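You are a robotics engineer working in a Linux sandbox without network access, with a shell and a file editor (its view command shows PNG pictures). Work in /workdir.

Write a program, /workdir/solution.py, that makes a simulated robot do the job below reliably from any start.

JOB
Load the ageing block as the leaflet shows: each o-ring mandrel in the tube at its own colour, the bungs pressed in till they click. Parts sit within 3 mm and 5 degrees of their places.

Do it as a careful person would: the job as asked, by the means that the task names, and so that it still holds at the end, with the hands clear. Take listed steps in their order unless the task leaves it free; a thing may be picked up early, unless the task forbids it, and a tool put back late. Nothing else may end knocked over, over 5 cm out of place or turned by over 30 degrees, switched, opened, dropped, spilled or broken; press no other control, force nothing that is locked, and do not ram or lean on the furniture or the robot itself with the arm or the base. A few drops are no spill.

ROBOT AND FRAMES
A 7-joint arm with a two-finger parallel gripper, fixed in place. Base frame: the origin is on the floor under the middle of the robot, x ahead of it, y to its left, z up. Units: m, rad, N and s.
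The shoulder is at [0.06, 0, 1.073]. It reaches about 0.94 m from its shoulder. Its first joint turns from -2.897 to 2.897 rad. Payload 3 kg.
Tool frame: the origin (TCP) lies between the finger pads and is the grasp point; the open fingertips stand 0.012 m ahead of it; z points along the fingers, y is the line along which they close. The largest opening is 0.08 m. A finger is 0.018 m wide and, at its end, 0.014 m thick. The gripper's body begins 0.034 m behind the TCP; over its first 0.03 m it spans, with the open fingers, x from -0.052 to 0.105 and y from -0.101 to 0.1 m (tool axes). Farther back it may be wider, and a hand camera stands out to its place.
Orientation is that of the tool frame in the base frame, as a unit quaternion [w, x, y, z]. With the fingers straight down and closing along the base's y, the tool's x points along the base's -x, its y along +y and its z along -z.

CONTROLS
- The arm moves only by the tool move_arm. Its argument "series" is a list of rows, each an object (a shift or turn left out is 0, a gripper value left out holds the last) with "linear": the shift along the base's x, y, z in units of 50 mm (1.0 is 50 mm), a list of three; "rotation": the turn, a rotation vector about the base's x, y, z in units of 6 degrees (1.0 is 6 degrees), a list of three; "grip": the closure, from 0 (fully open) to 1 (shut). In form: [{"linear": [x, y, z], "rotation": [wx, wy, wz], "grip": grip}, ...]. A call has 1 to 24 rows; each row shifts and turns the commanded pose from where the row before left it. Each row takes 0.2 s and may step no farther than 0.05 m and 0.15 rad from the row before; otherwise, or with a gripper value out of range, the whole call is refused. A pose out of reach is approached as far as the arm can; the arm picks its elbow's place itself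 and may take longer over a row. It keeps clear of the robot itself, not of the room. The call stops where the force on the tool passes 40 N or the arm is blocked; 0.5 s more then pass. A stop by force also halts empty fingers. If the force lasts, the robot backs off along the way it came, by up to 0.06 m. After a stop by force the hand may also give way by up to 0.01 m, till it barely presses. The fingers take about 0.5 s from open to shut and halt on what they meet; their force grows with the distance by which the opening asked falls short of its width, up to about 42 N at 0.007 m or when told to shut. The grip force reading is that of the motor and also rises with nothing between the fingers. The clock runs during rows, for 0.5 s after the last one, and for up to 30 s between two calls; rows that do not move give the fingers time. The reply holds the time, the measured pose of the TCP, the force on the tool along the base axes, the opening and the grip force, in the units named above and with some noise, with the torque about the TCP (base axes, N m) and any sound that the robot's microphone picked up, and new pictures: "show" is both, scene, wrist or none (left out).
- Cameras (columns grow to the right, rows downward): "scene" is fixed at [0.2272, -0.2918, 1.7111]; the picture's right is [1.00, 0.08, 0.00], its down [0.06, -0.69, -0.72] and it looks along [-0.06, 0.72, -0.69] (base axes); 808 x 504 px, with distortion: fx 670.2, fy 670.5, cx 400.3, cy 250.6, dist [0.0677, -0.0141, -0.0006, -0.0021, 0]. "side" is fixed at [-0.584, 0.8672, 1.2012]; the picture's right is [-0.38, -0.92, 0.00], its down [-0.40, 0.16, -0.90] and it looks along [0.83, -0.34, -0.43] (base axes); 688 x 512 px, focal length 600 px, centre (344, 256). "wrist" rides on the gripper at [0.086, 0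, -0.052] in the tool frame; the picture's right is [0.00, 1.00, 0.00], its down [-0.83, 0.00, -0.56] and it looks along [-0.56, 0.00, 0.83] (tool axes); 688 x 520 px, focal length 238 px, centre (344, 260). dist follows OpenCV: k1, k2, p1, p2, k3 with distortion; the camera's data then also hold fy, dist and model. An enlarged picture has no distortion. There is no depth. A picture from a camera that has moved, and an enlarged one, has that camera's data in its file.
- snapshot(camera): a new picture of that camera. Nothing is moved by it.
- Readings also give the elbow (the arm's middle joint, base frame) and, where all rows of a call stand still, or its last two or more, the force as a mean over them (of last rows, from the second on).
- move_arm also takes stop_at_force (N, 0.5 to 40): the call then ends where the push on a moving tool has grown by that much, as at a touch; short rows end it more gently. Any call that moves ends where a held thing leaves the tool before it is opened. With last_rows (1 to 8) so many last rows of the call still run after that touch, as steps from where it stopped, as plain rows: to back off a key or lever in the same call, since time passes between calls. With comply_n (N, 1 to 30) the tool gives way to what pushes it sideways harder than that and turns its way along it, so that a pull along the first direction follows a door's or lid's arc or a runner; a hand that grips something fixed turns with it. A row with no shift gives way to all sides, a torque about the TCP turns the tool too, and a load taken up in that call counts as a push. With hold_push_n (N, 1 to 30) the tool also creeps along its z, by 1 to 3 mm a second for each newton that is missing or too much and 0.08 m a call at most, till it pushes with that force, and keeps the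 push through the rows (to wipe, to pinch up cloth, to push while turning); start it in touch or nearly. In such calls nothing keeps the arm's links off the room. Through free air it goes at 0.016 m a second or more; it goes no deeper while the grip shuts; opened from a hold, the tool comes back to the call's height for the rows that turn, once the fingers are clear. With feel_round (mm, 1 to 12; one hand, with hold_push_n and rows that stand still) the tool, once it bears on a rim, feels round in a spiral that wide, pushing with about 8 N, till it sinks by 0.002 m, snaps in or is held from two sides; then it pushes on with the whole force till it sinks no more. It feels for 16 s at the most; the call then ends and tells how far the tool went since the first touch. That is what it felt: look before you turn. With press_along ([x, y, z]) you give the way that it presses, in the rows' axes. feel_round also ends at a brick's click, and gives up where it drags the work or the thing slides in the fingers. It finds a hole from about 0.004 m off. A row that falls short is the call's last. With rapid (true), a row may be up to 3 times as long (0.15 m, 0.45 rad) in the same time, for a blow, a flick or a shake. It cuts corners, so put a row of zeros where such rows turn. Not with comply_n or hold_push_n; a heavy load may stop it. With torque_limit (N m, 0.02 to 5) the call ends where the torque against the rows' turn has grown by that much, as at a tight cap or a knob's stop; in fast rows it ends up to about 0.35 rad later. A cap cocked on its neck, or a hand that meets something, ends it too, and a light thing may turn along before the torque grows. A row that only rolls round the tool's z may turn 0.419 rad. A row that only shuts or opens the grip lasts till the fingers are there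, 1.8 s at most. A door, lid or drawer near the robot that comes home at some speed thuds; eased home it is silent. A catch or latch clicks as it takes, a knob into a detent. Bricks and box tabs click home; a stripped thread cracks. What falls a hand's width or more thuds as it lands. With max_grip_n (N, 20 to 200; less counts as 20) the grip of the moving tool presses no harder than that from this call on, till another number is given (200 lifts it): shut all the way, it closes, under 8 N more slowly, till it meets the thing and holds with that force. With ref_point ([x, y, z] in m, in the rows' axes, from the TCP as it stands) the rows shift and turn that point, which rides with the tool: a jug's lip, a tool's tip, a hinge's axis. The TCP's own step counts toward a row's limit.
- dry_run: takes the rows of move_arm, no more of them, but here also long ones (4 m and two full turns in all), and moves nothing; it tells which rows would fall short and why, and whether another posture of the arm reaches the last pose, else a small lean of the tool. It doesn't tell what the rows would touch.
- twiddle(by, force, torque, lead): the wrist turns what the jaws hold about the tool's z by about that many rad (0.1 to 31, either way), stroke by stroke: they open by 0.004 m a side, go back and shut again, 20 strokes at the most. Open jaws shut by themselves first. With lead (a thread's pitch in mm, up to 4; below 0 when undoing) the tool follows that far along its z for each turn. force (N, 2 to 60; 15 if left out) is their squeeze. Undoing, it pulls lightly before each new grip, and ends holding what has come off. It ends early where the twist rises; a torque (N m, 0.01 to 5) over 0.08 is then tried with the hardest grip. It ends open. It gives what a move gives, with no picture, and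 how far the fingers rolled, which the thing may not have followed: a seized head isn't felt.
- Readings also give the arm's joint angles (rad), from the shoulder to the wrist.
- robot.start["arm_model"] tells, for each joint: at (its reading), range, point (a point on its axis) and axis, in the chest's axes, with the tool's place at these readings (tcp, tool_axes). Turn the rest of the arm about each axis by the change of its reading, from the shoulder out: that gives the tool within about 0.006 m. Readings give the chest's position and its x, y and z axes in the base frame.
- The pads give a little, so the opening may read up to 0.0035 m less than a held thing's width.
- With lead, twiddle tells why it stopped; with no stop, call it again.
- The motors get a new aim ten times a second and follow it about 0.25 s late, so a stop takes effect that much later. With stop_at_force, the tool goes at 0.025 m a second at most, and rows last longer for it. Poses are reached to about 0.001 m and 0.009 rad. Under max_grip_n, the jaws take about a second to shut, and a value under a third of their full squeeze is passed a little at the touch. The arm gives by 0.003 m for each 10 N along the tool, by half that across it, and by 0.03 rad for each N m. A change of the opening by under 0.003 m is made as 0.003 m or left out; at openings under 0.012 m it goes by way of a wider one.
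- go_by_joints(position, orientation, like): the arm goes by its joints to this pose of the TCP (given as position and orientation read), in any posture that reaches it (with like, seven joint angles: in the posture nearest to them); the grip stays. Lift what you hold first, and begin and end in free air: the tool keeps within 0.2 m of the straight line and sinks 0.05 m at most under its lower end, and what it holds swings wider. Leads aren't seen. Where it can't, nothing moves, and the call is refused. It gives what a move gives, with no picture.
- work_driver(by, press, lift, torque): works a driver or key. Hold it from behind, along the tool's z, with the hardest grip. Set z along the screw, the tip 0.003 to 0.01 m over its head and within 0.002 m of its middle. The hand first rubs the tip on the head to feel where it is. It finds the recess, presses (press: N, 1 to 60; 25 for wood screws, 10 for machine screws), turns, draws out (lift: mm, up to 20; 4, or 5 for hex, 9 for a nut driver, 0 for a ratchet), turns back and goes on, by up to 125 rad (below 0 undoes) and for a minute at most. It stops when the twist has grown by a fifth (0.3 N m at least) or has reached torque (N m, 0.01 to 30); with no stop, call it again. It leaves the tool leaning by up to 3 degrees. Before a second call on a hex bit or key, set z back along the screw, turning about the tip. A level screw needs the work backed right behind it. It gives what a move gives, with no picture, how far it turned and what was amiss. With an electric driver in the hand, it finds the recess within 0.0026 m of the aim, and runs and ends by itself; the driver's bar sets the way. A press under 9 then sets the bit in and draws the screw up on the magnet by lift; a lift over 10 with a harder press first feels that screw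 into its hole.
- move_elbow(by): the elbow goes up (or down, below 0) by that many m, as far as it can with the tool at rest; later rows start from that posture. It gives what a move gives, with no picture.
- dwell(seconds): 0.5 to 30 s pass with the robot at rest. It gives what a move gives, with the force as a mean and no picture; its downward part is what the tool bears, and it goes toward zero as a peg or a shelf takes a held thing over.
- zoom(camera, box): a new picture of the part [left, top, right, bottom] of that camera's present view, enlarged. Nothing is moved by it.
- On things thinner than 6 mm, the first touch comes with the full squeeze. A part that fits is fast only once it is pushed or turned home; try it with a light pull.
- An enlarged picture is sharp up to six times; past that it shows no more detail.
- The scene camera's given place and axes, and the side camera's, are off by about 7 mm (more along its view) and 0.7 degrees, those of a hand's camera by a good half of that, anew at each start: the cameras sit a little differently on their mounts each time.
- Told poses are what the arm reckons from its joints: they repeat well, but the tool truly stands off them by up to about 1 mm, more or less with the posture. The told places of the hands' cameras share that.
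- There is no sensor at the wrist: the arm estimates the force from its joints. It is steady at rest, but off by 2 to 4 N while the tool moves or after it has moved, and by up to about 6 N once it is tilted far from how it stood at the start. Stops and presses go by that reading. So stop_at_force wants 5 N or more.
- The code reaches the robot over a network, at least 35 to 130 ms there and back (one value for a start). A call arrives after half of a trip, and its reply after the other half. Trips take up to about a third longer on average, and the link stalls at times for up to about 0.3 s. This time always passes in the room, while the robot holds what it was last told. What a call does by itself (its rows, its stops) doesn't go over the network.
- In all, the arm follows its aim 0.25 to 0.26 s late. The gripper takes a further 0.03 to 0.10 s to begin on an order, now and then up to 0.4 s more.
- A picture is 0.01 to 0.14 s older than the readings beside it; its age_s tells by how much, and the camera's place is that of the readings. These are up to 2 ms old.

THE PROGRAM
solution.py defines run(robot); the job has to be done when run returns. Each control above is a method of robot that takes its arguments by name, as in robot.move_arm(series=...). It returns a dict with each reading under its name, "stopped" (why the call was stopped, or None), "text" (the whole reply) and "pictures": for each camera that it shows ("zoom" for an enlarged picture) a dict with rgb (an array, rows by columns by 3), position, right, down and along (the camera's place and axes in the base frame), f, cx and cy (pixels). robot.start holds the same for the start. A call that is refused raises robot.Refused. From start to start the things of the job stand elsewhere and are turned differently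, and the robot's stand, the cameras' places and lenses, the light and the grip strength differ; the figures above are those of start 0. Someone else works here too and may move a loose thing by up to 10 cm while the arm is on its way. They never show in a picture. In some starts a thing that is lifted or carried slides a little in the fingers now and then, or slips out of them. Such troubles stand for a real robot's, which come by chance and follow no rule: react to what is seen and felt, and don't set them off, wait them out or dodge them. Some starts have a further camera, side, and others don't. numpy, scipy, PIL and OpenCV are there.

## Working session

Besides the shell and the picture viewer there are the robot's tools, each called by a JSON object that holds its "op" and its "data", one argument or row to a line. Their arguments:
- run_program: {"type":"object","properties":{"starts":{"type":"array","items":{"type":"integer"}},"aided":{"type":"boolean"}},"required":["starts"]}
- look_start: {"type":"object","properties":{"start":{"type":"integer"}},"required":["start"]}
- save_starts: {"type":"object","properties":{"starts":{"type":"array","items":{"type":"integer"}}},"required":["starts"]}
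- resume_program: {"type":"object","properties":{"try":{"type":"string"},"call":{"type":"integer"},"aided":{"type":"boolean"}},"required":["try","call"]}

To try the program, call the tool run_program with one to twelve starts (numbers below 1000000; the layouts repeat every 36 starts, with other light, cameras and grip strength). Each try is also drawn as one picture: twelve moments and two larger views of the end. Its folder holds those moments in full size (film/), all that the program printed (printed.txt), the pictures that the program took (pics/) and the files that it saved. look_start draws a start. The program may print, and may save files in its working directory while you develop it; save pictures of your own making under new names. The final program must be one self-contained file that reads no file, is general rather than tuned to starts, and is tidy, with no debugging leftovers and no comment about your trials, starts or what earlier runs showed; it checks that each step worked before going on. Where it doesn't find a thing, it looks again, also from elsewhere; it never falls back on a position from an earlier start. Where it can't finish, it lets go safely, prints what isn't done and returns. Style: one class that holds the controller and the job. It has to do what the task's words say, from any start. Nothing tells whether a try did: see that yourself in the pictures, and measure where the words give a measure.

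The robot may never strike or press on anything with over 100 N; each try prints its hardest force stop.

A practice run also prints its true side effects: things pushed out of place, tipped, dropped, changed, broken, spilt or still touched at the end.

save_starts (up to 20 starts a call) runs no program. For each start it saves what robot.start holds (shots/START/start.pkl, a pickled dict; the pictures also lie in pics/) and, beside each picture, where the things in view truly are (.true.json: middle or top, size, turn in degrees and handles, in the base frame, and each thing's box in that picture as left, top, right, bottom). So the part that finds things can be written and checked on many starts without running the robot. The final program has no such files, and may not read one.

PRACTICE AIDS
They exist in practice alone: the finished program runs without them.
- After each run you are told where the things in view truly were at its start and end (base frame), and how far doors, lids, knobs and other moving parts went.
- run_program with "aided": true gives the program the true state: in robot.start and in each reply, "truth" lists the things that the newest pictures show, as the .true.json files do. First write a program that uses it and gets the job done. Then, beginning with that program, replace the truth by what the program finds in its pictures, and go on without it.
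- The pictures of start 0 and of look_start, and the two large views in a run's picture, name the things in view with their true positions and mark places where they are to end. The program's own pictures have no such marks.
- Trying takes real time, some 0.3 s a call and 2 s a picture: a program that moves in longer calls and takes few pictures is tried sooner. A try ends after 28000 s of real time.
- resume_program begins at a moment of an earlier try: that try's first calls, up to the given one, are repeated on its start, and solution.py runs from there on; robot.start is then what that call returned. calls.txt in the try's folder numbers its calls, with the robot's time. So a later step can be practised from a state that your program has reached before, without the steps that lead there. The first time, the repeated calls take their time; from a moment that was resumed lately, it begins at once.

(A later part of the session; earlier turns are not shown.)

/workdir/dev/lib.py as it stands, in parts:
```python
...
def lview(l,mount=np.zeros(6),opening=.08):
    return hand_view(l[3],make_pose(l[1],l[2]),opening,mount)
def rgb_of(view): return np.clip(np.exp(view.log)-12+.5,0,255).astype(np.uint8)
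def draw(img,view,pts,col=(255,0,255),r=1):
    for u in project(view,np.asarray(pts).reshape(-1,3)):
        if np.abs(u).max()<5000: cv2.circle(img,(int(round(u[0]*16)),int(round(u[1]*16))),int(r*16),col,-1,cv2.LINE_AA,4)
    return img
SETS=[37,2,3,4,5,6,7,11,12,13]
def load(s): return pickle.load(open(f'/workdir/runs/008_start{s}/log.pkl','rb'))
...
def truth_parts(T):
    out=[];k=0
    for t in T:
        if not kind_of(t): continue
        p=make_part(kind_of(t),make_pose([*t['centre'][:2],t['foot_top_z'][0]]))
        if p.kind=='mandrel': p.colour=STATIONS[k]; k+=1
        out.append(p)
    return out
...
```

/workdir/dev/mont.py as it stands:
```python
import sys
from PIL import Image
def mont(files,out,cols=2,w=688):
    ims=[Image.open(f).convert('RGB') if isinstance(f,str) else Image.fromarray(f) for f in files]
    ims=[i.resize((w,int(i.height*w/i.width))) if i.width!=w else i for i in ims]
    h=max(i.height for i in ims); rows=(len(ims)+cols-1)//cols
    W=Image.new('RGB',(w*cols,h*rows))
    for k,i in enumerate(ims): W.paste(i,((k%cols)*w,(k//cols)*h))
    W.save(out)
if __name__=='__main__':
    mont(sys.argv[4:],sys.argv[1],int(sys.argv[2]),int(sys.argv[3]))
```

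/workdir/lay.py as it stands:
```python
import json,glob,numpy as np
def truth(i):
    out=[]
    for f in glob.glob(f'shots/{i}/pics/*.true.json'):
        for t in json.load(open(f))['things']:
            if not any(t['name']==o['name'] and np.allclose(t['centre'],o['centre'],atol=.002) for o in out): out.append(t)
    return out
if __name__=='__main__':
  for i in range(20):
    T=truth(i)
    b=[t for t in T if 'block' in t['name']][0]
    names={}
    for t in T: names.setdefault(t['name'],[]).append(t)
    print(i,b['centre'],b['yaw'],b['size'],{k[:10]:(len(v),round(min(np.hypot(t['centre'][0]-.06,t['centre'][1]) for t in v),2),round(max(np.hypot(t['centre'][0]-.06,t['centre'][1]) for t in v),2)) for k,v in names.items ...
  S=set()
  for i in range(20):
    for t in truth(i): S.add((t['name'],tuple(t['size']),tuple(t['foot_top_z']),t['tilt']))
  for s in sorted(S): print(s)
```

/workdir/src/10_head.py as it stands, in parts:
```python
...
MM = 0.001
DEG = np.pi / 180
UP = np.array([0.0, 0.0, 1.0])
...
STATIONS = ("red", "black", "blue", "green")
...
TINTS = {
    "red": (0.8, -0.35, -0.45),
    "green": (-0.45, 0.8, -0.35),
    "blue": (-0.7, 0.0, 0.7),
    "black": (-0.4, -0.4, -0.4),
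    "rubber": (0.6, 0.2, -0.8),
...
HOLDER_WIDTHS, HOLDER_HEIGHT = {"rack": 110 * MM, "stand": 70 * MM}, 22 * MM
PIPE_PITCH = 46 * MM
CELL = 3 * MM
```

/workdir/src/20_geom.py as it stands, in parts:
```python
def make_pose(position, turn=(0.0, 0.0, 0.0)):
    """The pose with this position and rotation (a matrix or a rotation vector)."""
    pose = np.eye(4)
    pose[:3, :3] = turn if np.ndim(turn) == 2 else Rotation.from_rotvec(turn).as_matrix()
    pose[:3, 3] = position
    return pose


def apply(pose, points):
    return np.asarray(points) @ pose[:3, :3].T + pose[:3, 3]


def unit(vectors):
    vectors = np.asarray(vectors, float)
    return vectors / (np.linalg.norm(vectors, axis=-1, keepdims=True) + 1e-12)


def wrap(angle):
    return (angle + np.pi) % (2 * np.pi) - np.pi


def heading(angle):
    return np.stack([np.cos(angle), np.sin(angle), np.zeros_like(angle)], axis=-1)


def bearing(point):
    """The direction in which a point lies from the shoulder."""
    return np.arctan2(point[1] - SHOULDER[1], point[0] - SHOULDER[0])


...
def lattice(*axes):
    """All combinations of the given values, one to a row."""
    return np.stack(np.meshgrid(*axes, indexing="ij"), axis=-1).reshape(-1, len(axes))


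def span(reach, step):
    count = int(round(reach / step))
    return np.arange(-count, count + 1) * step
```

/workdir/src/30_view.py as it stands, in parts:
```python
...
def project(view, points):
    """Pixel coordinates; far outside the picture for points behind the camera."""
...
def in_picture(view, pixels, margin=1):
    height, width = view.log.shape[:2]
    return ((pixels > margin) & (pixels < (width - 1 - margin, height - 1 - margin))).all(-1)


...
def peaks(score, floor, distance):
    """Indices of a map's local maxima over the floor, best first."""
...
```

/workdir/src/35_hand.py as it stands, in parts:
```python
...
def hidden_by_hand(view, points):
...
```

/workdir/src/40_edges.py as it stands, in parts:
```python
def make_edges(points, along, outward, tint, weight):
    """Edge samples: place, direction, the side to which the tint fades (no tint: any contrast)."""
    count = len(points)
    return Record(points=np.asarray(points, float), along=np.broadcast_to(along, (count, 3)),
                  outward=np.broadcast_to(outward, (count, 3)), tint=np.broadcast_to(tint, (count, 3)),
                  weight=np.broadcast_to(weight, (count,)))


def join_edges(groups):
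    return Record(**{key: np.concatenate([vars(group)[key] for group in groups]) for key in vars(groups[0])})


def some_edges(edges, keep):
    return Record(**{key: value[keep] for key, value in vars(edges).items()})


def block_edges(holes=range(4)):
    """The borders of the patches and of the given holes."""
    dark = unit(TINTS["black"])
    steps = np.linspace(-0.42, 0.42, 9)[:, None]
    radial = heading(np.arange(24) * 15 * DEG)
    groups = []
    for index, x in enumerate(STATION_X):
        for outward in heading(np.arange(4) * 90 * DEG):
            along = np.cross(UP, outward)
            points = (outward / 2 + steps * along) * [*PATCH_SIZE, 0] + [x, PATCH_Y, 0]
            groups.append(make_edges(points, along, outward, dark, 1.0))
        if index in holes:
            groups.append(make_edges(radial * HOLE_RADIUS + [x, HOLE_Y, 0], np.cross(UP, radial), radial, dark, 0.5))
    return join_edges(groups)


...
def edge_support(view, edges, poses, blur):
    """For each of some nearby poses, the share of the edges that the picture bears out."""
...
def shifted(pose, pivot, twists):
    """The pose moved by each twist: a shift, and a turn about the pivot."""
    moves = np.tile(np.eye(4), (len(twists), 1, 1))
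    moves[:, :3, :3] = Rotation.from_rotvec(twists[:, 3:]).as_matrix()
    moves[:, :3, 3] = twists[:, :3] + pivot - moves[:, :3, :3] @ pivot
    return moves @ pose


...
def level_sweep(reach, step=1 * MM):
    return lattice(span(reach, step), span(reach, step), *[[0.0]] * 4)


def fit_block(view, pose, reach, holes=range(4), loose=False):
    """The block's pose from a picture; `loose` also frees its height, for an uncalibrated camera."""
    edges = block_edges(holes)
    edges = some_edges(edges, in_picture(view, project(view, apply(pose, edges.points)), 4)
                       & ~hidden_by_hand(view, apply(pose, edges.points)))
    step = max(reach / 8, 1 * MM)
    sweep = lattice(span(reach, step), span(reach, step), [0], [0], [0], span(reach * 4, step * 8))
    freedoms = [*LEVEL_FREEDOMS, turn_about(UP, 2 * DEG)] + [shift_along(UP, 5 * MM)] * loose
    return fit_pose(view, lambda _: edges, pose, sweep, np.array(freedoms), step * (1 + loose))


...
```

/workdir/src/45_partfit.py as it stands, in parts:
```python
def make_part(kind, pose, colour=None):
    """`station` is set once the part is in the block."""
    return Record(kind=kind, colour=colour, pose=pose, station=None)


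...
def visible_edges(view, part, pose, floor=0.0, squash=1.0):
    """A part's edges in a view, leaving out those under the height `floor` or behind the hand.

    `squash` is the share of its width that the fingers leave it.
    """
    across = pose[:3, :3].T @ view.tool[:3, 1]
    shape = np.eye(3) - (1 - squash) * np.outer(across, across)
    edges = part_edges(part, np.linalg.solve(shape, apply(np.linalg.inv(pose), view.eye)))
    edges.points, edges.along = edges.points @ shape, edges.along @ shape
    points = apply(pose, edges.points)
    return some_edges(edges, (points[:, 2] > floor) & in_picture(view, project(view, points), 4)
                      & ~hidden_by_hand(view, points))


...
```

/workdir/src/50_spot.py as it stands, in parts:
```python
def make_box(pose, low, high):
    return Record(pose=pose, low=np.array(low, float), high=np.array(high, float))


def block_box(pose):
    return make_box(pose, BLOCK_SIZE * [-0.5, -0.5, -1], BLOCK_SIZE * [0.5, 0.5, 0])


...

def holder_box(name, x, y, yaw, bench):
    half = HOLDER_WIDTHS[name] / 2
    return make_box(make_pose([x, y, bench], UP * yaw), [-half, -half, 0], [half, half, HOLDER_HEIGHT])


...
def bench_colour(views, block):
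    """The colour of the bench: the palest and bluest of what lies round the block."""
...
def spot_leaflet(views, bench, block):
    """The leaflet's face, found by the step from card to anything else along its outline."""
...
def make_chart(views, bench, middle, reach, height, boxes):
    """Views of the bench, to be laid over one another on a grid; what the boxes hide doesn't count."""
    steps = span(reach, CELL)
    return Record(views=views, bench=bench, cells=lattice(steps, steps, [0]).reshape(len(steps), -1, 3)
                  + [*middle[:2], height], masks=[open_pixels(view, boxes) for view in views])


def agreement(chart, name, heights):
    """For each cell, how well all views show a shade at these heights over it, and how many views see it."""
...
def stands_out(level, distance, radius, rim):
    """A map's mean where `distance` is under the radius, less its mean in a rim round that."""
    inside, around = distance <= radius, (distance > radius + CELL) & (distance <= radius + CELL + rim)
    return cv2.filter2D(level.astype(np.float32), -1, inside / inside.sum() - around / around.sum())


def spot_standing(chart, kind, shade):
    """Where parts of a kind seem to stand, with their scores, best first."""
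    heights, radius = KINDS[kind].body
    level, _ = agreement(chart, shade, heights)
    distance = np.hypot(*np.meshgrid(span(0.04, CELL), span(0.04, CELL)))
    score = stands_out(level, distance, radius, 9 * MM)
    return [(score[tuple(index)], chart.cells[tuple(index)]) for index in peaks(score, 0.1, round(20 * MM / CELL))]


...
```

View /workdir/pics/o.png

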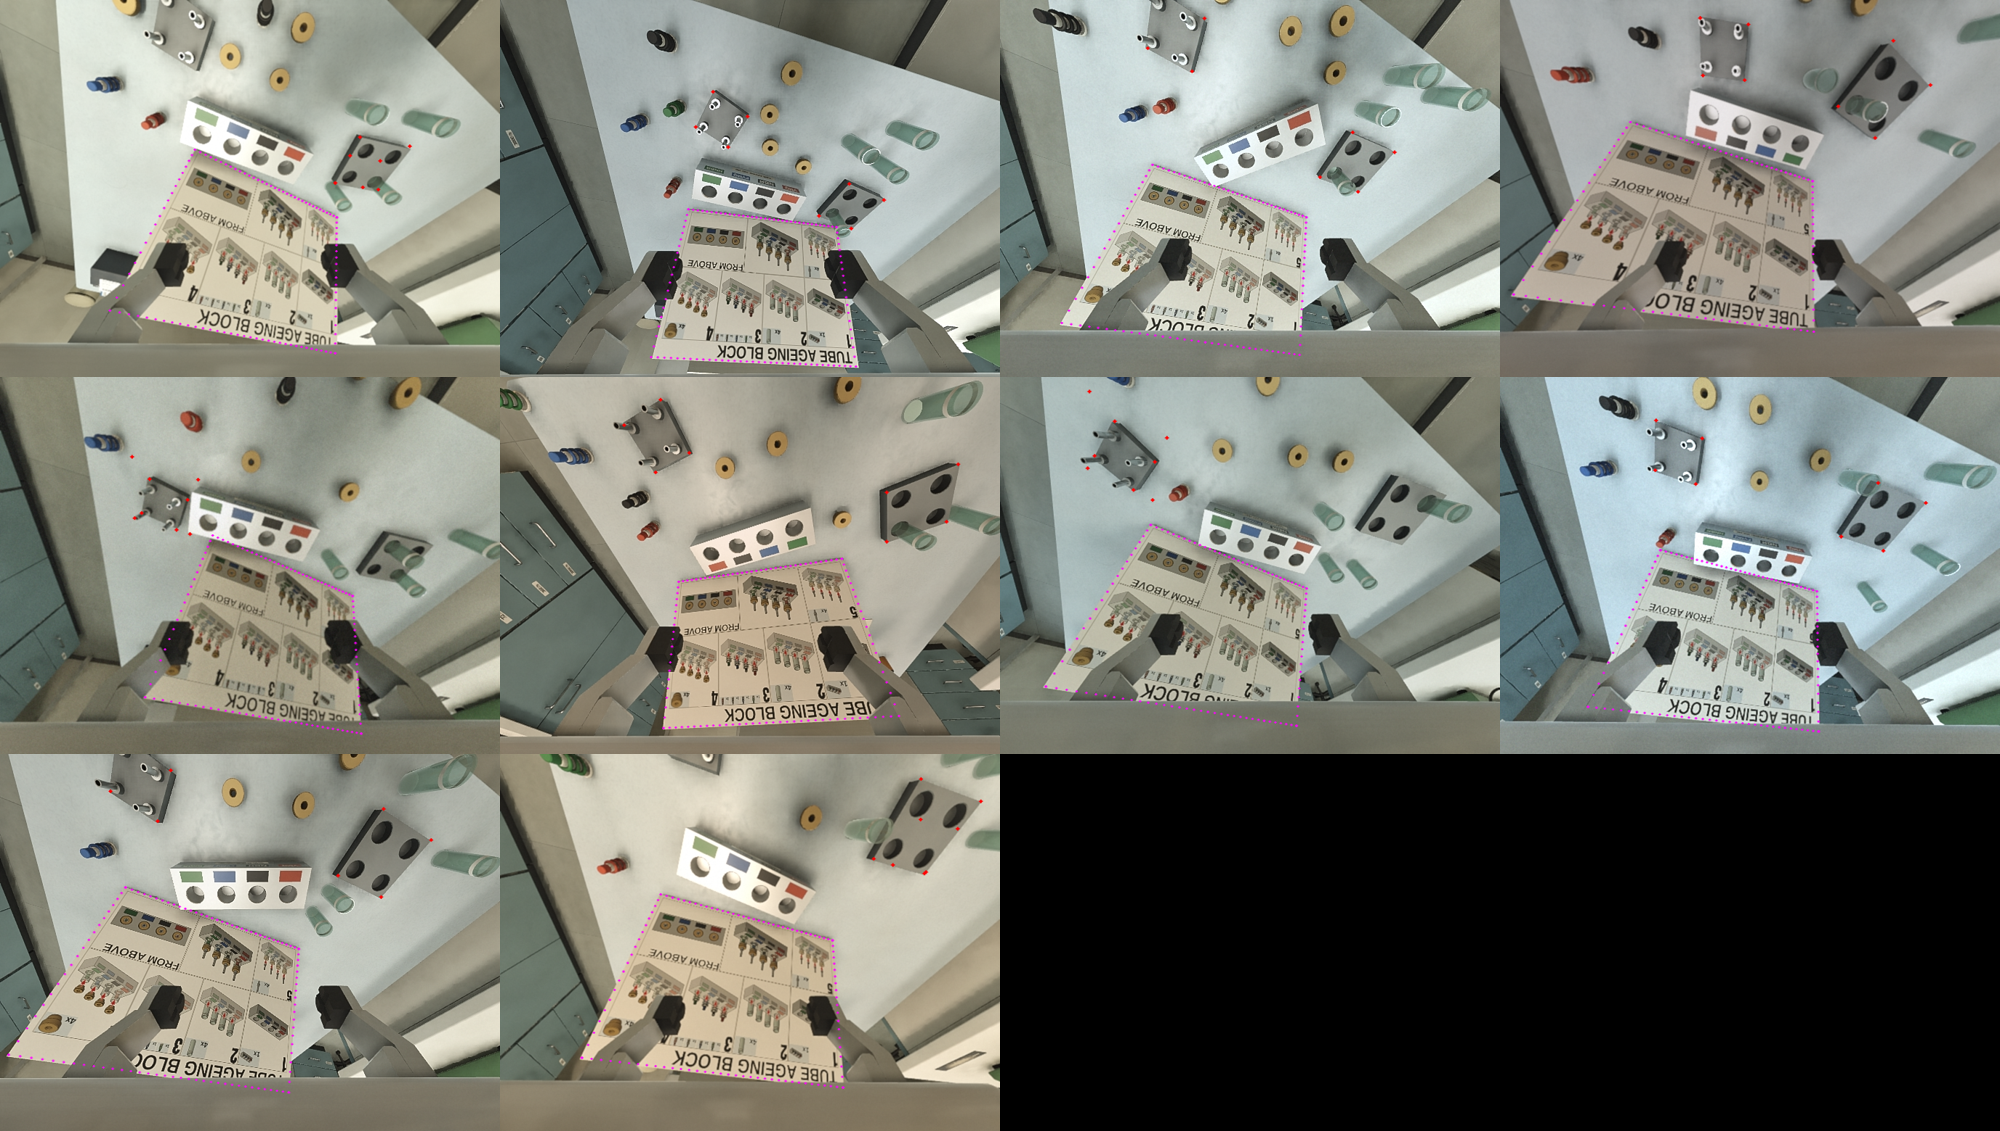

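```bash
cd /workdir && python3 - <<'EOF'
p='/workdir/src/50_spot.py'; s=open(p).read()
s=s[:s.index("def spot_standing")]
s+='''def confirm(views, edges_in, pose, sweep):
    """The twist of a pose that the edges in all views bear out best: (pose, edge support)."""
    poses = shifted(pose, pose[:3, 3], sweep)
    total, weight = 0.0, 1e-6
    for view in views:
        edges = edges_in(view)
        if len(edges.points) >= 10:
            share = edges.weight.sum() / np.linalg.norm(pose[:3, 3] - view.eye) ** 2
            sparse = some_edges(edges, slice(None, None, len(edges.points) // 120 + 1))
            total, weight = total + share * edge_support(view, sparse, poses, 1 * MM), weight + share
    support = np.broadcast_to(total / weight, len(poses))
    return poses[support.argmax()], support.max()


def confirm_part(views, part, reach, floor=0.0):
    """Moves a part to where the views show it best, and notes their support as its score."""
    part.pose, part.score = confirm(views, lambda view: visible_edges(view, part, part.pose, floor), part.pose,
                                    level_sweep(reach, 1.5 * MM))
    return part


def spot_standing(chart, kind, shade):
    """The upright parts of a kind that the views suggest, scored by shade and edges."""
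    heights, radius = KINDS[kind].body
    level, _ = agreement(chart, shade, heights)
    score = stands_out(level, np.hypot(*np.meshgrid(span(0.04, CELL), span(0.04, CELL))), radius, 9 * MM)
    parts = []
    for index in peaks(score, 0.1, round(15 * MM / CELL))[:12]:
        part = make_part(kind, make_pose(chart.cells[tuple(index)]), shade if kind == "mandrel" else None)
        parts.append(confirm_part(chart.views, part, 21 * MM if kind == "tube" else 9 * MM))
        part.shade = score[tuple(index)]
    return parts


def holder_edges(name):
    """The border of a holder's top, and the holes of the rack."""
    half, radial = HOLDER_WIDTHS[name] / 2, heading(np.arange(12) * 30 * DEG)
    groups = []
    for outward in heading(np.arange(4) * 90 * DEG):
        points = (outward + np.linspace(-0.9, 0.9, 14)[:, None] * np.cross(UP, outward)) * half + UP * HOLDER_HEIGHT
        groups.append(make_edges(points, np.cross(UP, outward), outward, np.zeros(3), 1.0))
    for middle in lattice(*[[-RACK_PITCH / 2, RACK_PITCH / 2]] * 2, [HOLDER_HEIGHT]) if name == "rack" else []:
        groups.append(make_edges(middle + radial * 16 * MM, np.cross(UP, radial), radial, unit(TINTS["black"]), 1.0))
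    return join_edges(groups)


def spot_holder(chart, name):
    """The likeliest place of a square holder, and its score."""
    level, _ = agreement(chart, "slate", [HOLDER_HEIGHT])
    x, y = np.meshgrid(span(0.1, CELL), span(0.1, CELL), indexing="ij")
    yaws = np.arange(0, 90, 5) * DEG
    distances = [np.maximum(np.abs(x * np.cos(yaw) + y * np.sin(yaw)), np.abs(y * np.cos(yaw) - x * np.sin(yaw)))
                 for yaw in yaws]
    scores = np.array([stands_out(level, distance, HOLDER_WIDTHS[name] / 2, 12 * MM) for distance in distances])
    edges = holder_edges(name)
    sweep = lattice(span(12 * MM, 2 * MM), span(12 * MM, 2 * MM), [0], [0], [0], span(12 * DEG, 3 * DEG))
    best = (None, 0.0)
    for i, j in peaks(scores.max(0), 0.1, 8)[:5]:
        start = make_pose(chart.cells[i, j], UP * yaws[scores[:, i, j].argmax()])
        pose, support = confirm(chart.views, lambda view: unhidden(view, edges, start), start, sweep)
        print('      ', name, round(scores[:, i, j].max(), 2), round(support, 2), end='')
        if support > best[1]:
            best = (holder_box(name, pose), support)
    return best
'''
s=s.replace('''def holder_box(name, x, y, yaw, bench):
    half = HOLDER_WIDTHS[name] / 2
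    return make_box(make_pose([x, y, bench], UP * yaw), [-half, -half, 0], [half, half, HOLDER_HEIGHT])''','''def holder_box(name, pose):
    half = HOLDER_WIDTHS[name] / 2
    return make_box(pose, [-half, -half, 0], [half, half, HOLDER_HEIGHT])''')
open(p,'w').write(s)
p='/workdir/src/10_head.py'; s=open(p).read()
s=s.replace("PIPE_PITCH = 46 * MM","RACK_PITCH, PIPE_PITCH = 62 * MM, 46 * MM")
open(p,'w').write(s)
p='/workdir/src/40_edges.py'; s=open(p).read()
s=s.replace('''def block_edges(''','''def unhidden(view, edges, pose, floor=0.0):
    """The edges that are in the picture, not behind the hand and not under the height `floor`."""
    points = apply(pose, edges.points)
    return some_edges(edges, (points[:, 2] > floor) & in_picture(view, project(view, points), 4)
                      & ~hidden_by_hand(view, points))


def block_edges(''')
s=s.replace('''    edges = block_edges(holes)
    edges = some_edges(edges, in_picture(view, project(view, apply(pose, edges.points)), 4)
                       & ~hidden_by_hand(view, apply(pose, edges.points)))
''','''    edges = unhidden(view, block_edges(holes), pose)
''')
open(p,'w').write(s)
p='/workdir/src/45_partfit.py'; s=open(p).read()
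s=s.replace('''    points = apply(pose, edges.points)
    return some_edges(edges, (points[:, 2] > floor) & in_picture(view, project(view, points), 4)
                      & ~hidden_by_hand(view, points))
''','''    return unhidden(view, edges, pose, floor)
''')
open(p,'w').write(s)
EOF
cat > dev/t13.py <<'EOF'
from lib import *
import time
cal=pickle.load(open('cal.pkl','rb'))
ims=[]
for s in SETS:
    L=load(s); mount,B=cal[s]
    V=[lview(l,mount) for l in L if l[0]=='survey']
    parts=truth_parts(L[-1][1])
    t0=time.time(); ref=bench_colour(V,B); lf,sc=spot_leaflet(V,ref,B); t1=time.time()
    ch=make_chart(V,ref,B[:3,3],.55,B[2,3]-.055,[block_box(B),lf])
    print(s)
    img=rgb_of(V[4])
    for kind,shade in [('tube','glass'),('bung','rubber')]+[('mandrel',c) for c in STATIONS]:
        f=sorted(spot_standing(ch,kind,shade),key=lambda p:-p.score)[:(6 if kind!='mandrel' else 3)]
        T=[p.pose[:2,3] for p in parts if p.kind==kind and p.colour in(None,shade)]
        print('   ',shade,' '.join(f"{p.shade:.2f}/{p.score:.2f}({min(np.linalg.norm(p.pose[:2,3]-t) for t in T)*1e3:.0f})" for p in f),end=' |' if kind=='mandrel' else '\n')
    print()
    for n in HOLDER_WIDTHS:
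        h,a=spot_holder(ch,n); w=h.high[0]
        draw(img,V[4],apply(h.pose,lattice([-w,w],[-w,w],[.022])),(255,0,0),2)
        pp=apply(h.pose,lattice([-.023,.023],[-.023,.023],[0]))
        print('   ',[round(min(np.linalg.norm(q[:2]-p.pose[:2,3]) for q in pp)*1e3) for p in parts if p.kind=='pipe'] if n=='stand' else '')
    print('  t',round(time.time()-t1,1)); ims.append(img)
mont(ims,'/workdir/pics/o.png',4,500)
EOF
cd dev; python3 t13.py
```

```text
37
    glass 0.42/0.48(2) 0.46/0.48(1) 0.40/0.43(0) 0.21/0.39(4) 0.10/0.10(796) 0.15/0.09(835)
    rubber 0.74/0.82(0) 0.68/0.80(156) 0.74/0.80(0) 0.76/0.78(1) 0.50/0.35(722) 0.16/0.16(778)
    red 0.36/0.64(2) |    black 0.34/0.63(0) 0.43/0.34(219) 0.43/0.29(247) |    blue 0.33/0.63(3) |    green 0.39/0.63(2) |
       rack 0.46 0.88       rack 0.3 0.2       rack 0.12 0.2       rack 0.12 0.19       rack 0.12 0.18    
       stand 0.38 0.54       stand 0.37 0.59       stand 0.36 0.55       stand 0.35 0.68       stand 0.18 0.25    [2, 1, 2, 2]
  t 4.3
2
    glass 0.44/0.61(1) 0.43/0.57(2) 0.45/0.53(2) 0.27/0.43(6) 0.26/0.23(18) 0.11/0.18(774)
    rubber 0.77/0.87(70) 0.79/0.86(1) 0.75/0.85(1) 0.75/0.84(2)
    red 0.38/0.64(2) |    black 0.43/0.70(1) 0.32/0.33(240) 0.22/0.31(239) |    blue 0.30/0.65(1) |    green 0.36/0.67(2) |
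       rack 0.43 0.88       rack 0.3 0.23       rack 0.18 0.17       rack 0.17 0.18       rack 0.17 0.21    
       stand 0.58 0.76       stand 0.46 0.31       stand 0.16 0.31       stand 0.16 0.35       stand 0.15 0.27    [2, 2, 1, 1]
  t 4.3
3
    glass 0.41/0.48(2) 0.34/0.42(1) 0.40/0.40(2) 0.22/0.36(3)
    rubber 0.64/0.76(0) 0.68/0.75(1) 0.69/0.75(0) 0.69/0.74(109)
    red 0.40/0.59(2) |    black 0.42/0.62(2) 0.20/0.33(501) 0.18/0.33(905) |    blue 0.32/0.62(3) |    green 0.38/0.60(2) |
       rack 0.4 0.85       rack 0.31 0.22       rack 0.13 0.2       rack 0.13 0.2       rack 0.13 0.18    
       stand 0.48 0.6       stand 0.39 0.25       stand 0.16 0.38       stand 0.14 0.29       stand 0.14 0.24    [1, 2, 2, 2]
  t 4.1
4
    glass 0.46/0.53(1) 0.36/0.48(2) 0.31/0.41(1) 0.15/0.34(1) 0.10/0.27(484) 0.15/0.25(631)
    rubber 0.84/0.90(1) 0.83/0.88(1) 0.84/0.87(93) 0.82/0.87(1)
    red 0.43/0.66(0) |    black 0.35/0.68(2) 0.21/0.37(634) 0.31/0.31(261) |    blue 0.43/0.68(1) |    green 0.40/0.67(0) |
       rack 0.38 0.82       rack 0.36 0.26       rack 0.2 0.2       rack 0.14 0.15       rack 0.14 0.1    
       stand 0.51 0.66       stand 0.3 0.52       stand 0.28 0.53       stand 0.26 0.23       stand 0.23 0.24    [1, 1, 1, 1]
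  t 4.2
5
    glass 0.50/0.51(2) 0.47/0.51(1) 0.38/0.50(2) 0.19/0.36(5) 0.24/0.35(6) 0.15/0.32(3)
    rubber 0.81/0.86(1) 0.82/0.85(188) 0.76/0.84(1) 0.80/0.84(1) 0.37/0.10(909) 0.48/0.09(825)
    red 0.44/0.66(2) |    black 0.41/0.62(1) 0.35/0.29(265) 0.15/0.29(742) |    blue 0.37/0.64(2) |    green 0.42/0.63(2) |
       rack 0.4 0.29       rack 0.31 0.86       rack 0.21 0.25       rack 0.17 0.2       rack 0.16 0.2    
       stand 0.57 0.69       stand 0.3 0.31       stand 0.26 0.35       stand 0.21 0.28       stand 0.2 0.24    [2, 2, 2, 1]
  t 4.5
6
    glass 0.46/0.59(2) 0.32/0.51(1) 0.29/0.44(1) 0.21/0.42(6) 0.14/0.22(822)
    rubber 0.75/0.88(1) 0.77/0.87(1) 0.78/0.86(93) 0.75/0.85(3)
    red 0.38/0.64(2) |    black 0.30/0.68(2) 0.19/0.33(472) 0.39/0.31(405) |    blue 0.32/0.65(2) |    green 0.31/0.63(2) |
       rack 0.51 0.88       rack 0.35 0.19       rack 0.28 0.25       rack 0.27 0.21       rack 0.21 0.24    
       stand 0.57 0.66       stand 0.46 0.52       stand 0.42 0.62       stand 0.28 0.34       stand 0.25 0.27    [1, 1, 1, 1]
  t 3.8
7
    glass 0.48/0.59(2) 0.48/0.58(2) 0.48/0.52(2) 0.25/0.44(4)
    rubber 0.82/0.88(107) 0.79/0.85(1) 0.79/0.85(1) 0.79/0.85(1) 0.46/0.35(705) 0.49/0.19(805)
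    red 0.41/0.65(1) |    black 0.35/0.67(1) 0.18/0.36(783) 0.17/0.28(416) |    blue 0.41/0.65(0) |    green 0.53/0.67(0) |
       rack 0.3 0.2       rack 0.27 0.2       rack 0.26 0.88       rack 0.22 0.14       rack 0.19 0.18    
       stand 0.56 0.7       stand 0.26 0.26       stand 0.23 0.6       stand 0.23 0.19       stand 0.23 0.57    [2, 3, 2, 3]
  t 3.4
11
    glass 0.47/0.64(2) 0.50/0.60(1) 0.39/0.59(1) 0.42/0.58(0) 0.40/0.49(1) 0.16/0.23(500)
    rubber 0.83/0.88(1) 0.83/0.87(82) 0.75/0.86(0) 0.80/0.85(1)
    red 0.32/0.64(1) |    black 0.46/0.70(1) 0.18/0.36(433) 0.20/0.35(274) |    blue 0.33/0.65(1) |    green 0.35/0.65(1) |
       rack 0.47 0.92       rack 0.32 0.22       rack 0.28 0.21       rack 0.25 0.18       rack 0.23 0.18    
       stand 0.6 0.69       stand 0.39 0.61       stand 0.36 0.6       stand 0.33 0.57       stand 0.32 0.34    [1, 1, 1, 1]
  t 4.2
12
    glass 0.43/0.55(1) 0.41/0.54(0) 0.30/0.52(1) 0.44/0.51(0) 0.15/0.21(792) 0.11/0.16(794)
    rubber 0.78/0.90(0) 0.79/0.89(87) 0.76/0.88(0) 0.79/0.88(1)
    red 0.47/0.71(1) |    black 0.46/0.71(1) 0.36/0.33(281) 0.41/0.33(89) |    blue 0.32/0.68(0) |    green 0.60/0.72(1) |
       rack 0.43 0.89       rack 0.34 0.24       rack 0.13 0.18       rack 0.13 0.17       rack 0.12 0.28    
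       stand 0.47 0.74       stand 0.39 0.59       stand 0.17 0.22       stand 0.15 0.23       stand 0.14 0.18    [1, 1, 1, 2]
  t 4.1
13
    glass 0.43/0.45(2) 0.34/0.41(1) 0.30/0.39(2) 0.28/0.37(0) 0.12/0.20(726) 0.11/0.19(835)
    rubber 0.84/0.90(78) 0.81/0.89(1) 0.82/0.88(1) 0.74/0.87(1)
    red 0.39/0.67(1) |    black 0.45/0.73(1) 0.26/0.34(96) 0.46/0.29(135) |    blue 0.33/0.66(1) |    green 0.45/0.67(1) |
       rack 0.49 0.88       rack 0.31 0.19       rack 0.15 0.2       rack 0.15 0.16       rack 0.15 0.16    
       stand 0.42 0.58       stand 0.39 0.75       stand 0.37 0.51       stand 0.21 0.27       stand 0.2 0.21    [1, 1, 0, 1]
  t 3.6
```

```bash
cd /workdir/dev && python3 - <<'EOF'
from lib import *
for i in range(20):
    st=pickle.load(open(f'/workdir/shots/{i}/start.pkl','rb'))
    w,x,y,z=st['orientation']; T=make_pose(st['position'],Rotation.from_quat([x,y,z,w]).as_matrix())
    p=st['pictures']['wrist']
    b=[t for t in truth(i) if 'block' in t['name']][0]['centre']
    yaw=np.arctan2(T[1,0],T[0,0])
    print(i,apply(np.linalg.inv(T),p['position']),np.array(p['along'])@T[:3,:3],round(p['f'],1),p['cx'],p['cy'],p['rgb'].shape[:2],p.get('dist'),'|',T[:3,3],'az',round(bearing(T[:3,3])/DEG),'blk',round(bearing(b)/DEG),'rel',round(wrap(yaw-bearing(T[:3,3])-np.pi)/DEG),np.array(st['joint angles'] if 'joint angles' in st else st['joint_angles']))
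print(st.keys()); print(st['arm_model'])
EOF
grep -h "would fall short\|dry" -r /workdir/runs/00[3-7]*/printed.txt | head -8
```

```text
{'stopped': None, 'text': 'would fall short: row 1 (row 1: the arm is stretched; short by 0.019 m and 0.017 rad; no clear posture reaches the last pose from here; it does with the tool turned by [0.524, 0.0, 0.0] rad about the base axes)', 'would fall short': 'row 1 (row 1: the arm is stretched; short by 0.019 m and 0.017 rad; no clear posture reaches the last pose from here; it does with the tool turned by [0.524, 0.0, 0.0] rad about the base axes)', 'truth': [{'name': 'ageing block', 'centre': [0.205, 0.624, 0.757], 'size': [0.24, 0.075, 0.055], 'yaw': -33.0, 'tilt': 0, 'foot_top_z': [0.73, 0.785]}, {'name': 'ageing tube', 'centre': [-0.149, 0.755, 0.772], 'size': [0.03, 0.03, 0.085], 'yaw': 0.0, 'tilt': 0, 'foot_top_z': [0.73, 0.815]}, {'name': 'ageing tube', 'centre': [0.018, 0.573, 0.772], 'size': [0.03, 0.03, 0.085], 'yaw': -115.0, 'tilt': 0, 'foot_top_z': [0.73, 0.815]}, {'name': 'ageing tube', 'centre': [0.026, 0.82, 0.776], 'size': [0.03, 0.03, 0.085], 'yaw': 64.0, 'tilt': 0, 'foot_top_z': [0.734, 0.819]}, {'name': 'ageing tube', 'centre': [0.084, 0.793, 0.776], 'size': [0.03, 0.03, 0.085], 'yaw': 64.0, 'tilt': 0, 'foot_top_z': [0.734, 0.819]}, {'name': 'o-ring mandrel', 'centre': [0.413, 0.41, 0.762], 'size': [0.024, 0.024, 0.064], 'yaw': 16.0, 'tilt': 0, 'foot_top_z': [0.73, 0.794]}, {'name': 'o-ring mandrel', 'centre': [0.257, 0.331, 0.762], 'size': [0.024, 0.024, 0.064], 'yaw': 50.0, 'tilt': 0, 'foot_top_z': [0.73, 0.794]}, {'name': 'o-ring mandrel', 'centre': [0.385, 0.358, 0.762], 'size': [0.024, 0.024, 0.064], 'yaw': -17.0, 'tilt': 0, 'foot_top_z': [0.73, 0.794]}, {'name': 'o-ring mandrel', 'centre': [0.336, 0.336, 0.762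], 'size': [0.024, 0.024, 0.064], 'yaw': 86.0, 'tilt': 0, 'foot_top_z': [0.73, 0.794]}, {'name': 'vent pipe', 'centre': [0.274, 0.464, 0.766], 'size': [0.014, 0.014, 0.062], 'yaw': 49.0, 'tilt': 0, 'foot_top_z': [0.735, 0.797]}, {'name': 'vent pipe', 'centre': [0.309, 0.434, 0.766], 'size': [0.014, 0.014, 0.062], 'yaw': 49.0, 'tilt': 0, 'foot_top_z': [0.735, 0.797]}, {'name': 'vent pipe', 'centre': [0.304, 0.499, 0.766], 'size': [0.014, 0.014, 0.062], 'yaw': 49.0, 'tilt': 0, 'foot_top_z': [0.735, 0.797]}, {'name': 'vent pipe', 'centre': [0.339, 0.469, 0.766], 'size': [0.014, 0.014, 0.062], 'yaw': 49.0, 'tilt': 0, 'foot_top_z': [0.735, 0.797]}, {'name': 'bored bung', 'centre': [0.087, 0.56, 0.742], 'size': [0.033, 0.033, 0.024], 'yaw': 27.0, 'tilt': 0, 'foot_top_z': [0.73, 0.754]}, {'name': 'bored bung', 'centre': [0.141, 0.424, 0.742], 'size': [0.033, 0.033, 0.024], 'yaw': 150.0, 'tilt': 0, 'foot_top_z': [0.73, 0.754]}, {'name': 'bored bung', 'centre': [0.062, 0.617, 0.742], 'size': [0.033, 0.033, 0.024], 'yaw': -122.0, 'tilt': 0, 'foot_top_z': [0.73, 0.754]}], 'pictures': {}}Traceback (most recent call last):
  File "<stdin>", line 6, in <module>
IndexError: list index out of range
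```

```bash
cd /workdir && sed -i "s#f'shots/#f'/workdir/shots/#" lay.py && cd dev && python3 - <<'EOF'
from lib import *
for i in range(20):
    st=pickle.load(open(f'/workdir/shots/{i}/start.pkl','rb'))
    w,x,y,z=st['orientation']; T=make_pose(st['position'],Rotation.from_quat([x,y,z,w]).as_matrix())
    p=st['pictures']['wrist']
    b=[t for t in truth(i) if 'block' in t['name']][0]['centre']
    yaw=np.arctan2(T[1,0],T[0,0])
    print(i,apply(np.linalg.inv(T),p['position']),np.array(p['along'])@T[:3,:3],round(p['f'],1),p['cx'],p['cy'],p['rgb'].shape[:2],p.get('dist'),'|',T[:3,3],'az',round(bearing(T[:3,3])/DEG),'blk',round(bearing(b)/DEG),'rel',round(wrap(yaw-bearing(T[:3,3])-np.pi)/DEG))
print(st.keys()); print(st['arm_model'])
EOF
```

```text
0 [ 0.087  0.001 -0.052] [-0.562  0.     0.827] 237.6 344.0 260.0 (520, 688) None | [-0.09   0.477  1.079] az 107 blk 77 rel -107
1 [ 0.087  0.001 -0.052] [-0.564  0.001  0.826] 237.6 344.0 260.0 (520, 688) None | [-0.083  0.502  1.055] az 106 blk 72 rel -106
2 [ 0.087 -0.001 -0.052] [-0.564 -0.001  0.826] 237.6 344.0 260.0 (520, 688) None | [-0.08   0.483  1.089] az 106 blk 58 rel -106
3 [ 0.087  0.001 -0.052] [-0.562 -0.001  0.827] 237.6 344.0 260.0 (520, 688) None | [0.524 0.008 0.992] az 1 blk 25 rel -1
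4 [ 0.086  0.001 -0.052] [-0.563 -0.     0.827] 237.6 344.0 260.0 (520, 688) None | [ 0.258 -0.302  1.008] az -57 blk -72 rel 57
5 [ 0.087  0.001 -0.052] [-0.561 -0.001  0.828] 237.6 344.0 260.0 (520, 688) None | [0.072 0.38  1.066] az 88 blk 64 rel -88
6 [ 0.086 -0.001 -0.052] [-0.563  0.001  0.827] 237.6 344.0 260.0 (520, 688) None | [0.488 0.27  1.   ] az 32 blk 39 rel -32
7 [ 0.088 -0.001 -0.052] [-0.562  0.     0.827] 237.6 344.0 260.0 (520, 688) None | [0.288 0.39  1.024] az 60 blk 76 rel -60
8 [ 0.085 -0.001 -0.052] [-0.562 -0.     0.827] 237.6 344.0 260.0 (520, 688) None | [0.461 0.06  0.997] az 9 blk 27 rel -9
9 [ 0.085 -0.001 -0.049] [-0.562 -0.001  0.827] 237.6 344.0 260.0 (520, 688) None | [0.487 0.065 1.034] az 9 blk 24 rel -9
10 [ 0.085 -0.    -0.052] [-0.563  0.003  0.827] 237.6 344.0 260.0 (520, 688) None | [0.363 0.426 1.016] az 55 blk 80 rel -55
11 [ 0.087 -0.001 -0.052] [-0.563 -0.004  0.827] 237.6 344.0 260.0 (520, 688) None | [0.326 0.456 1.085] az 60 blk 19 rel -60
12 [ 0.088 -0.001 -0.051] [-0.562 -0.     0.827] 237.6 344.0 260.0 (520, 688) None | [0.21  0.388 0.998] az 69 blk 66 rel -69
13 [ 0.087  0.    -0.05 ] [-0.563 -0.001  0.826] 237.6 344.0 260.0 (520, 688) None | [ 0.19  -0.369  1.047] az -71 blk -32 rel 71
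14 [ 0.087  0.001 -0.052] [-0.563  0.001  0.826] 237.6 344.0 260.0 (520, 688) None | [-0.145  0.453  1.06 ] az 114 blk 71 rel -114
15 [ 0.088  0.    -0.052] [-0.562 -0.001  0.827] 237.6 344.0 260.0 (520, 688) None | [0.286 0.43  0.998] az 62 blk 30 rel -62
16 [ 0.085  0.001 -0.052] [-0.563 -0.001  0.826] 237.6 344.0 260.0 (520, 688) None | [0.296 0.475 1.096] az 64 blk 28 rel -63
17 [ 0.085 -0.001 -0.052] [-0.563  0.002  0.827] 237.6 344.0 260.0 (520, 688) None | [ 0.415 -0.051  1.03 ] az -8 blk -18 rel 8
18 [ 0.085  0.    -0.052] [-0.563  0.001  0.827] 237.6 344.0 260.0 (520, 688) None | [0.387 0.292 0.992] az 42 blk 16 rel -42
19 [ 0.085  0.    -0.052] [-0.562 -0.001  0.827] 237.6 344.0 260.0 (520, 688) None | [0.419 0.288 1.   ] az 39 blk 34 rel -39
dict_keys(['stopped', 'text', 't', 'position', 'orientation', 'force', 'moment', 'grip_width', 'finger_force', 'joint angles', 'elbow', 'chest position', 'chest axes', 'pictures', 'arm_model'])
{'at': [0.673, -0.16668, 0.00209, 2.45725, 0.00087, 0.84893, 0.67527], 'range': [[-2.86234, 2.86234], [-1.72788, 1.72788], [-2.86234, 2.86234], [0.10472, 3.03687], [-2.86234, 2.86234], [-0.57596, 3.12414], [-3.64774, 2.07694]], 'point': [[0.06, 0.0, 0.0], [0.06, 0.0, 0.0], [0.019, -0.0327, 0.3116], [0.0825, 0.0182, 0.3253], [0.3504, 0.2326, 0.1342], [0.3504, 0.2326, 0.1342], [0.4193, 0.2877, 0.0274]], 'axis': [[0.0, 0.0, 1.0], [-0.6234, 0.7819, 0.0], [-0.1297, -0.1034, 0.9861], [-0.6249, 0.7807, -0.0003], [0.5872, 0.4698, -0.6592], [-0.6245, 0.7811, 0.0004], [0.0014, 0.0016, -1.0]], 'slides': [False, False, False, False, False, False, False], 'tcp': [0.4195, 0.2879, -0.0726], 'tool_axes': [[-1.0, 0.0009, -0.0014], [0.0009, 1.0, 0.0016], [0.0014, 0.0016, -1.0]]}
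```

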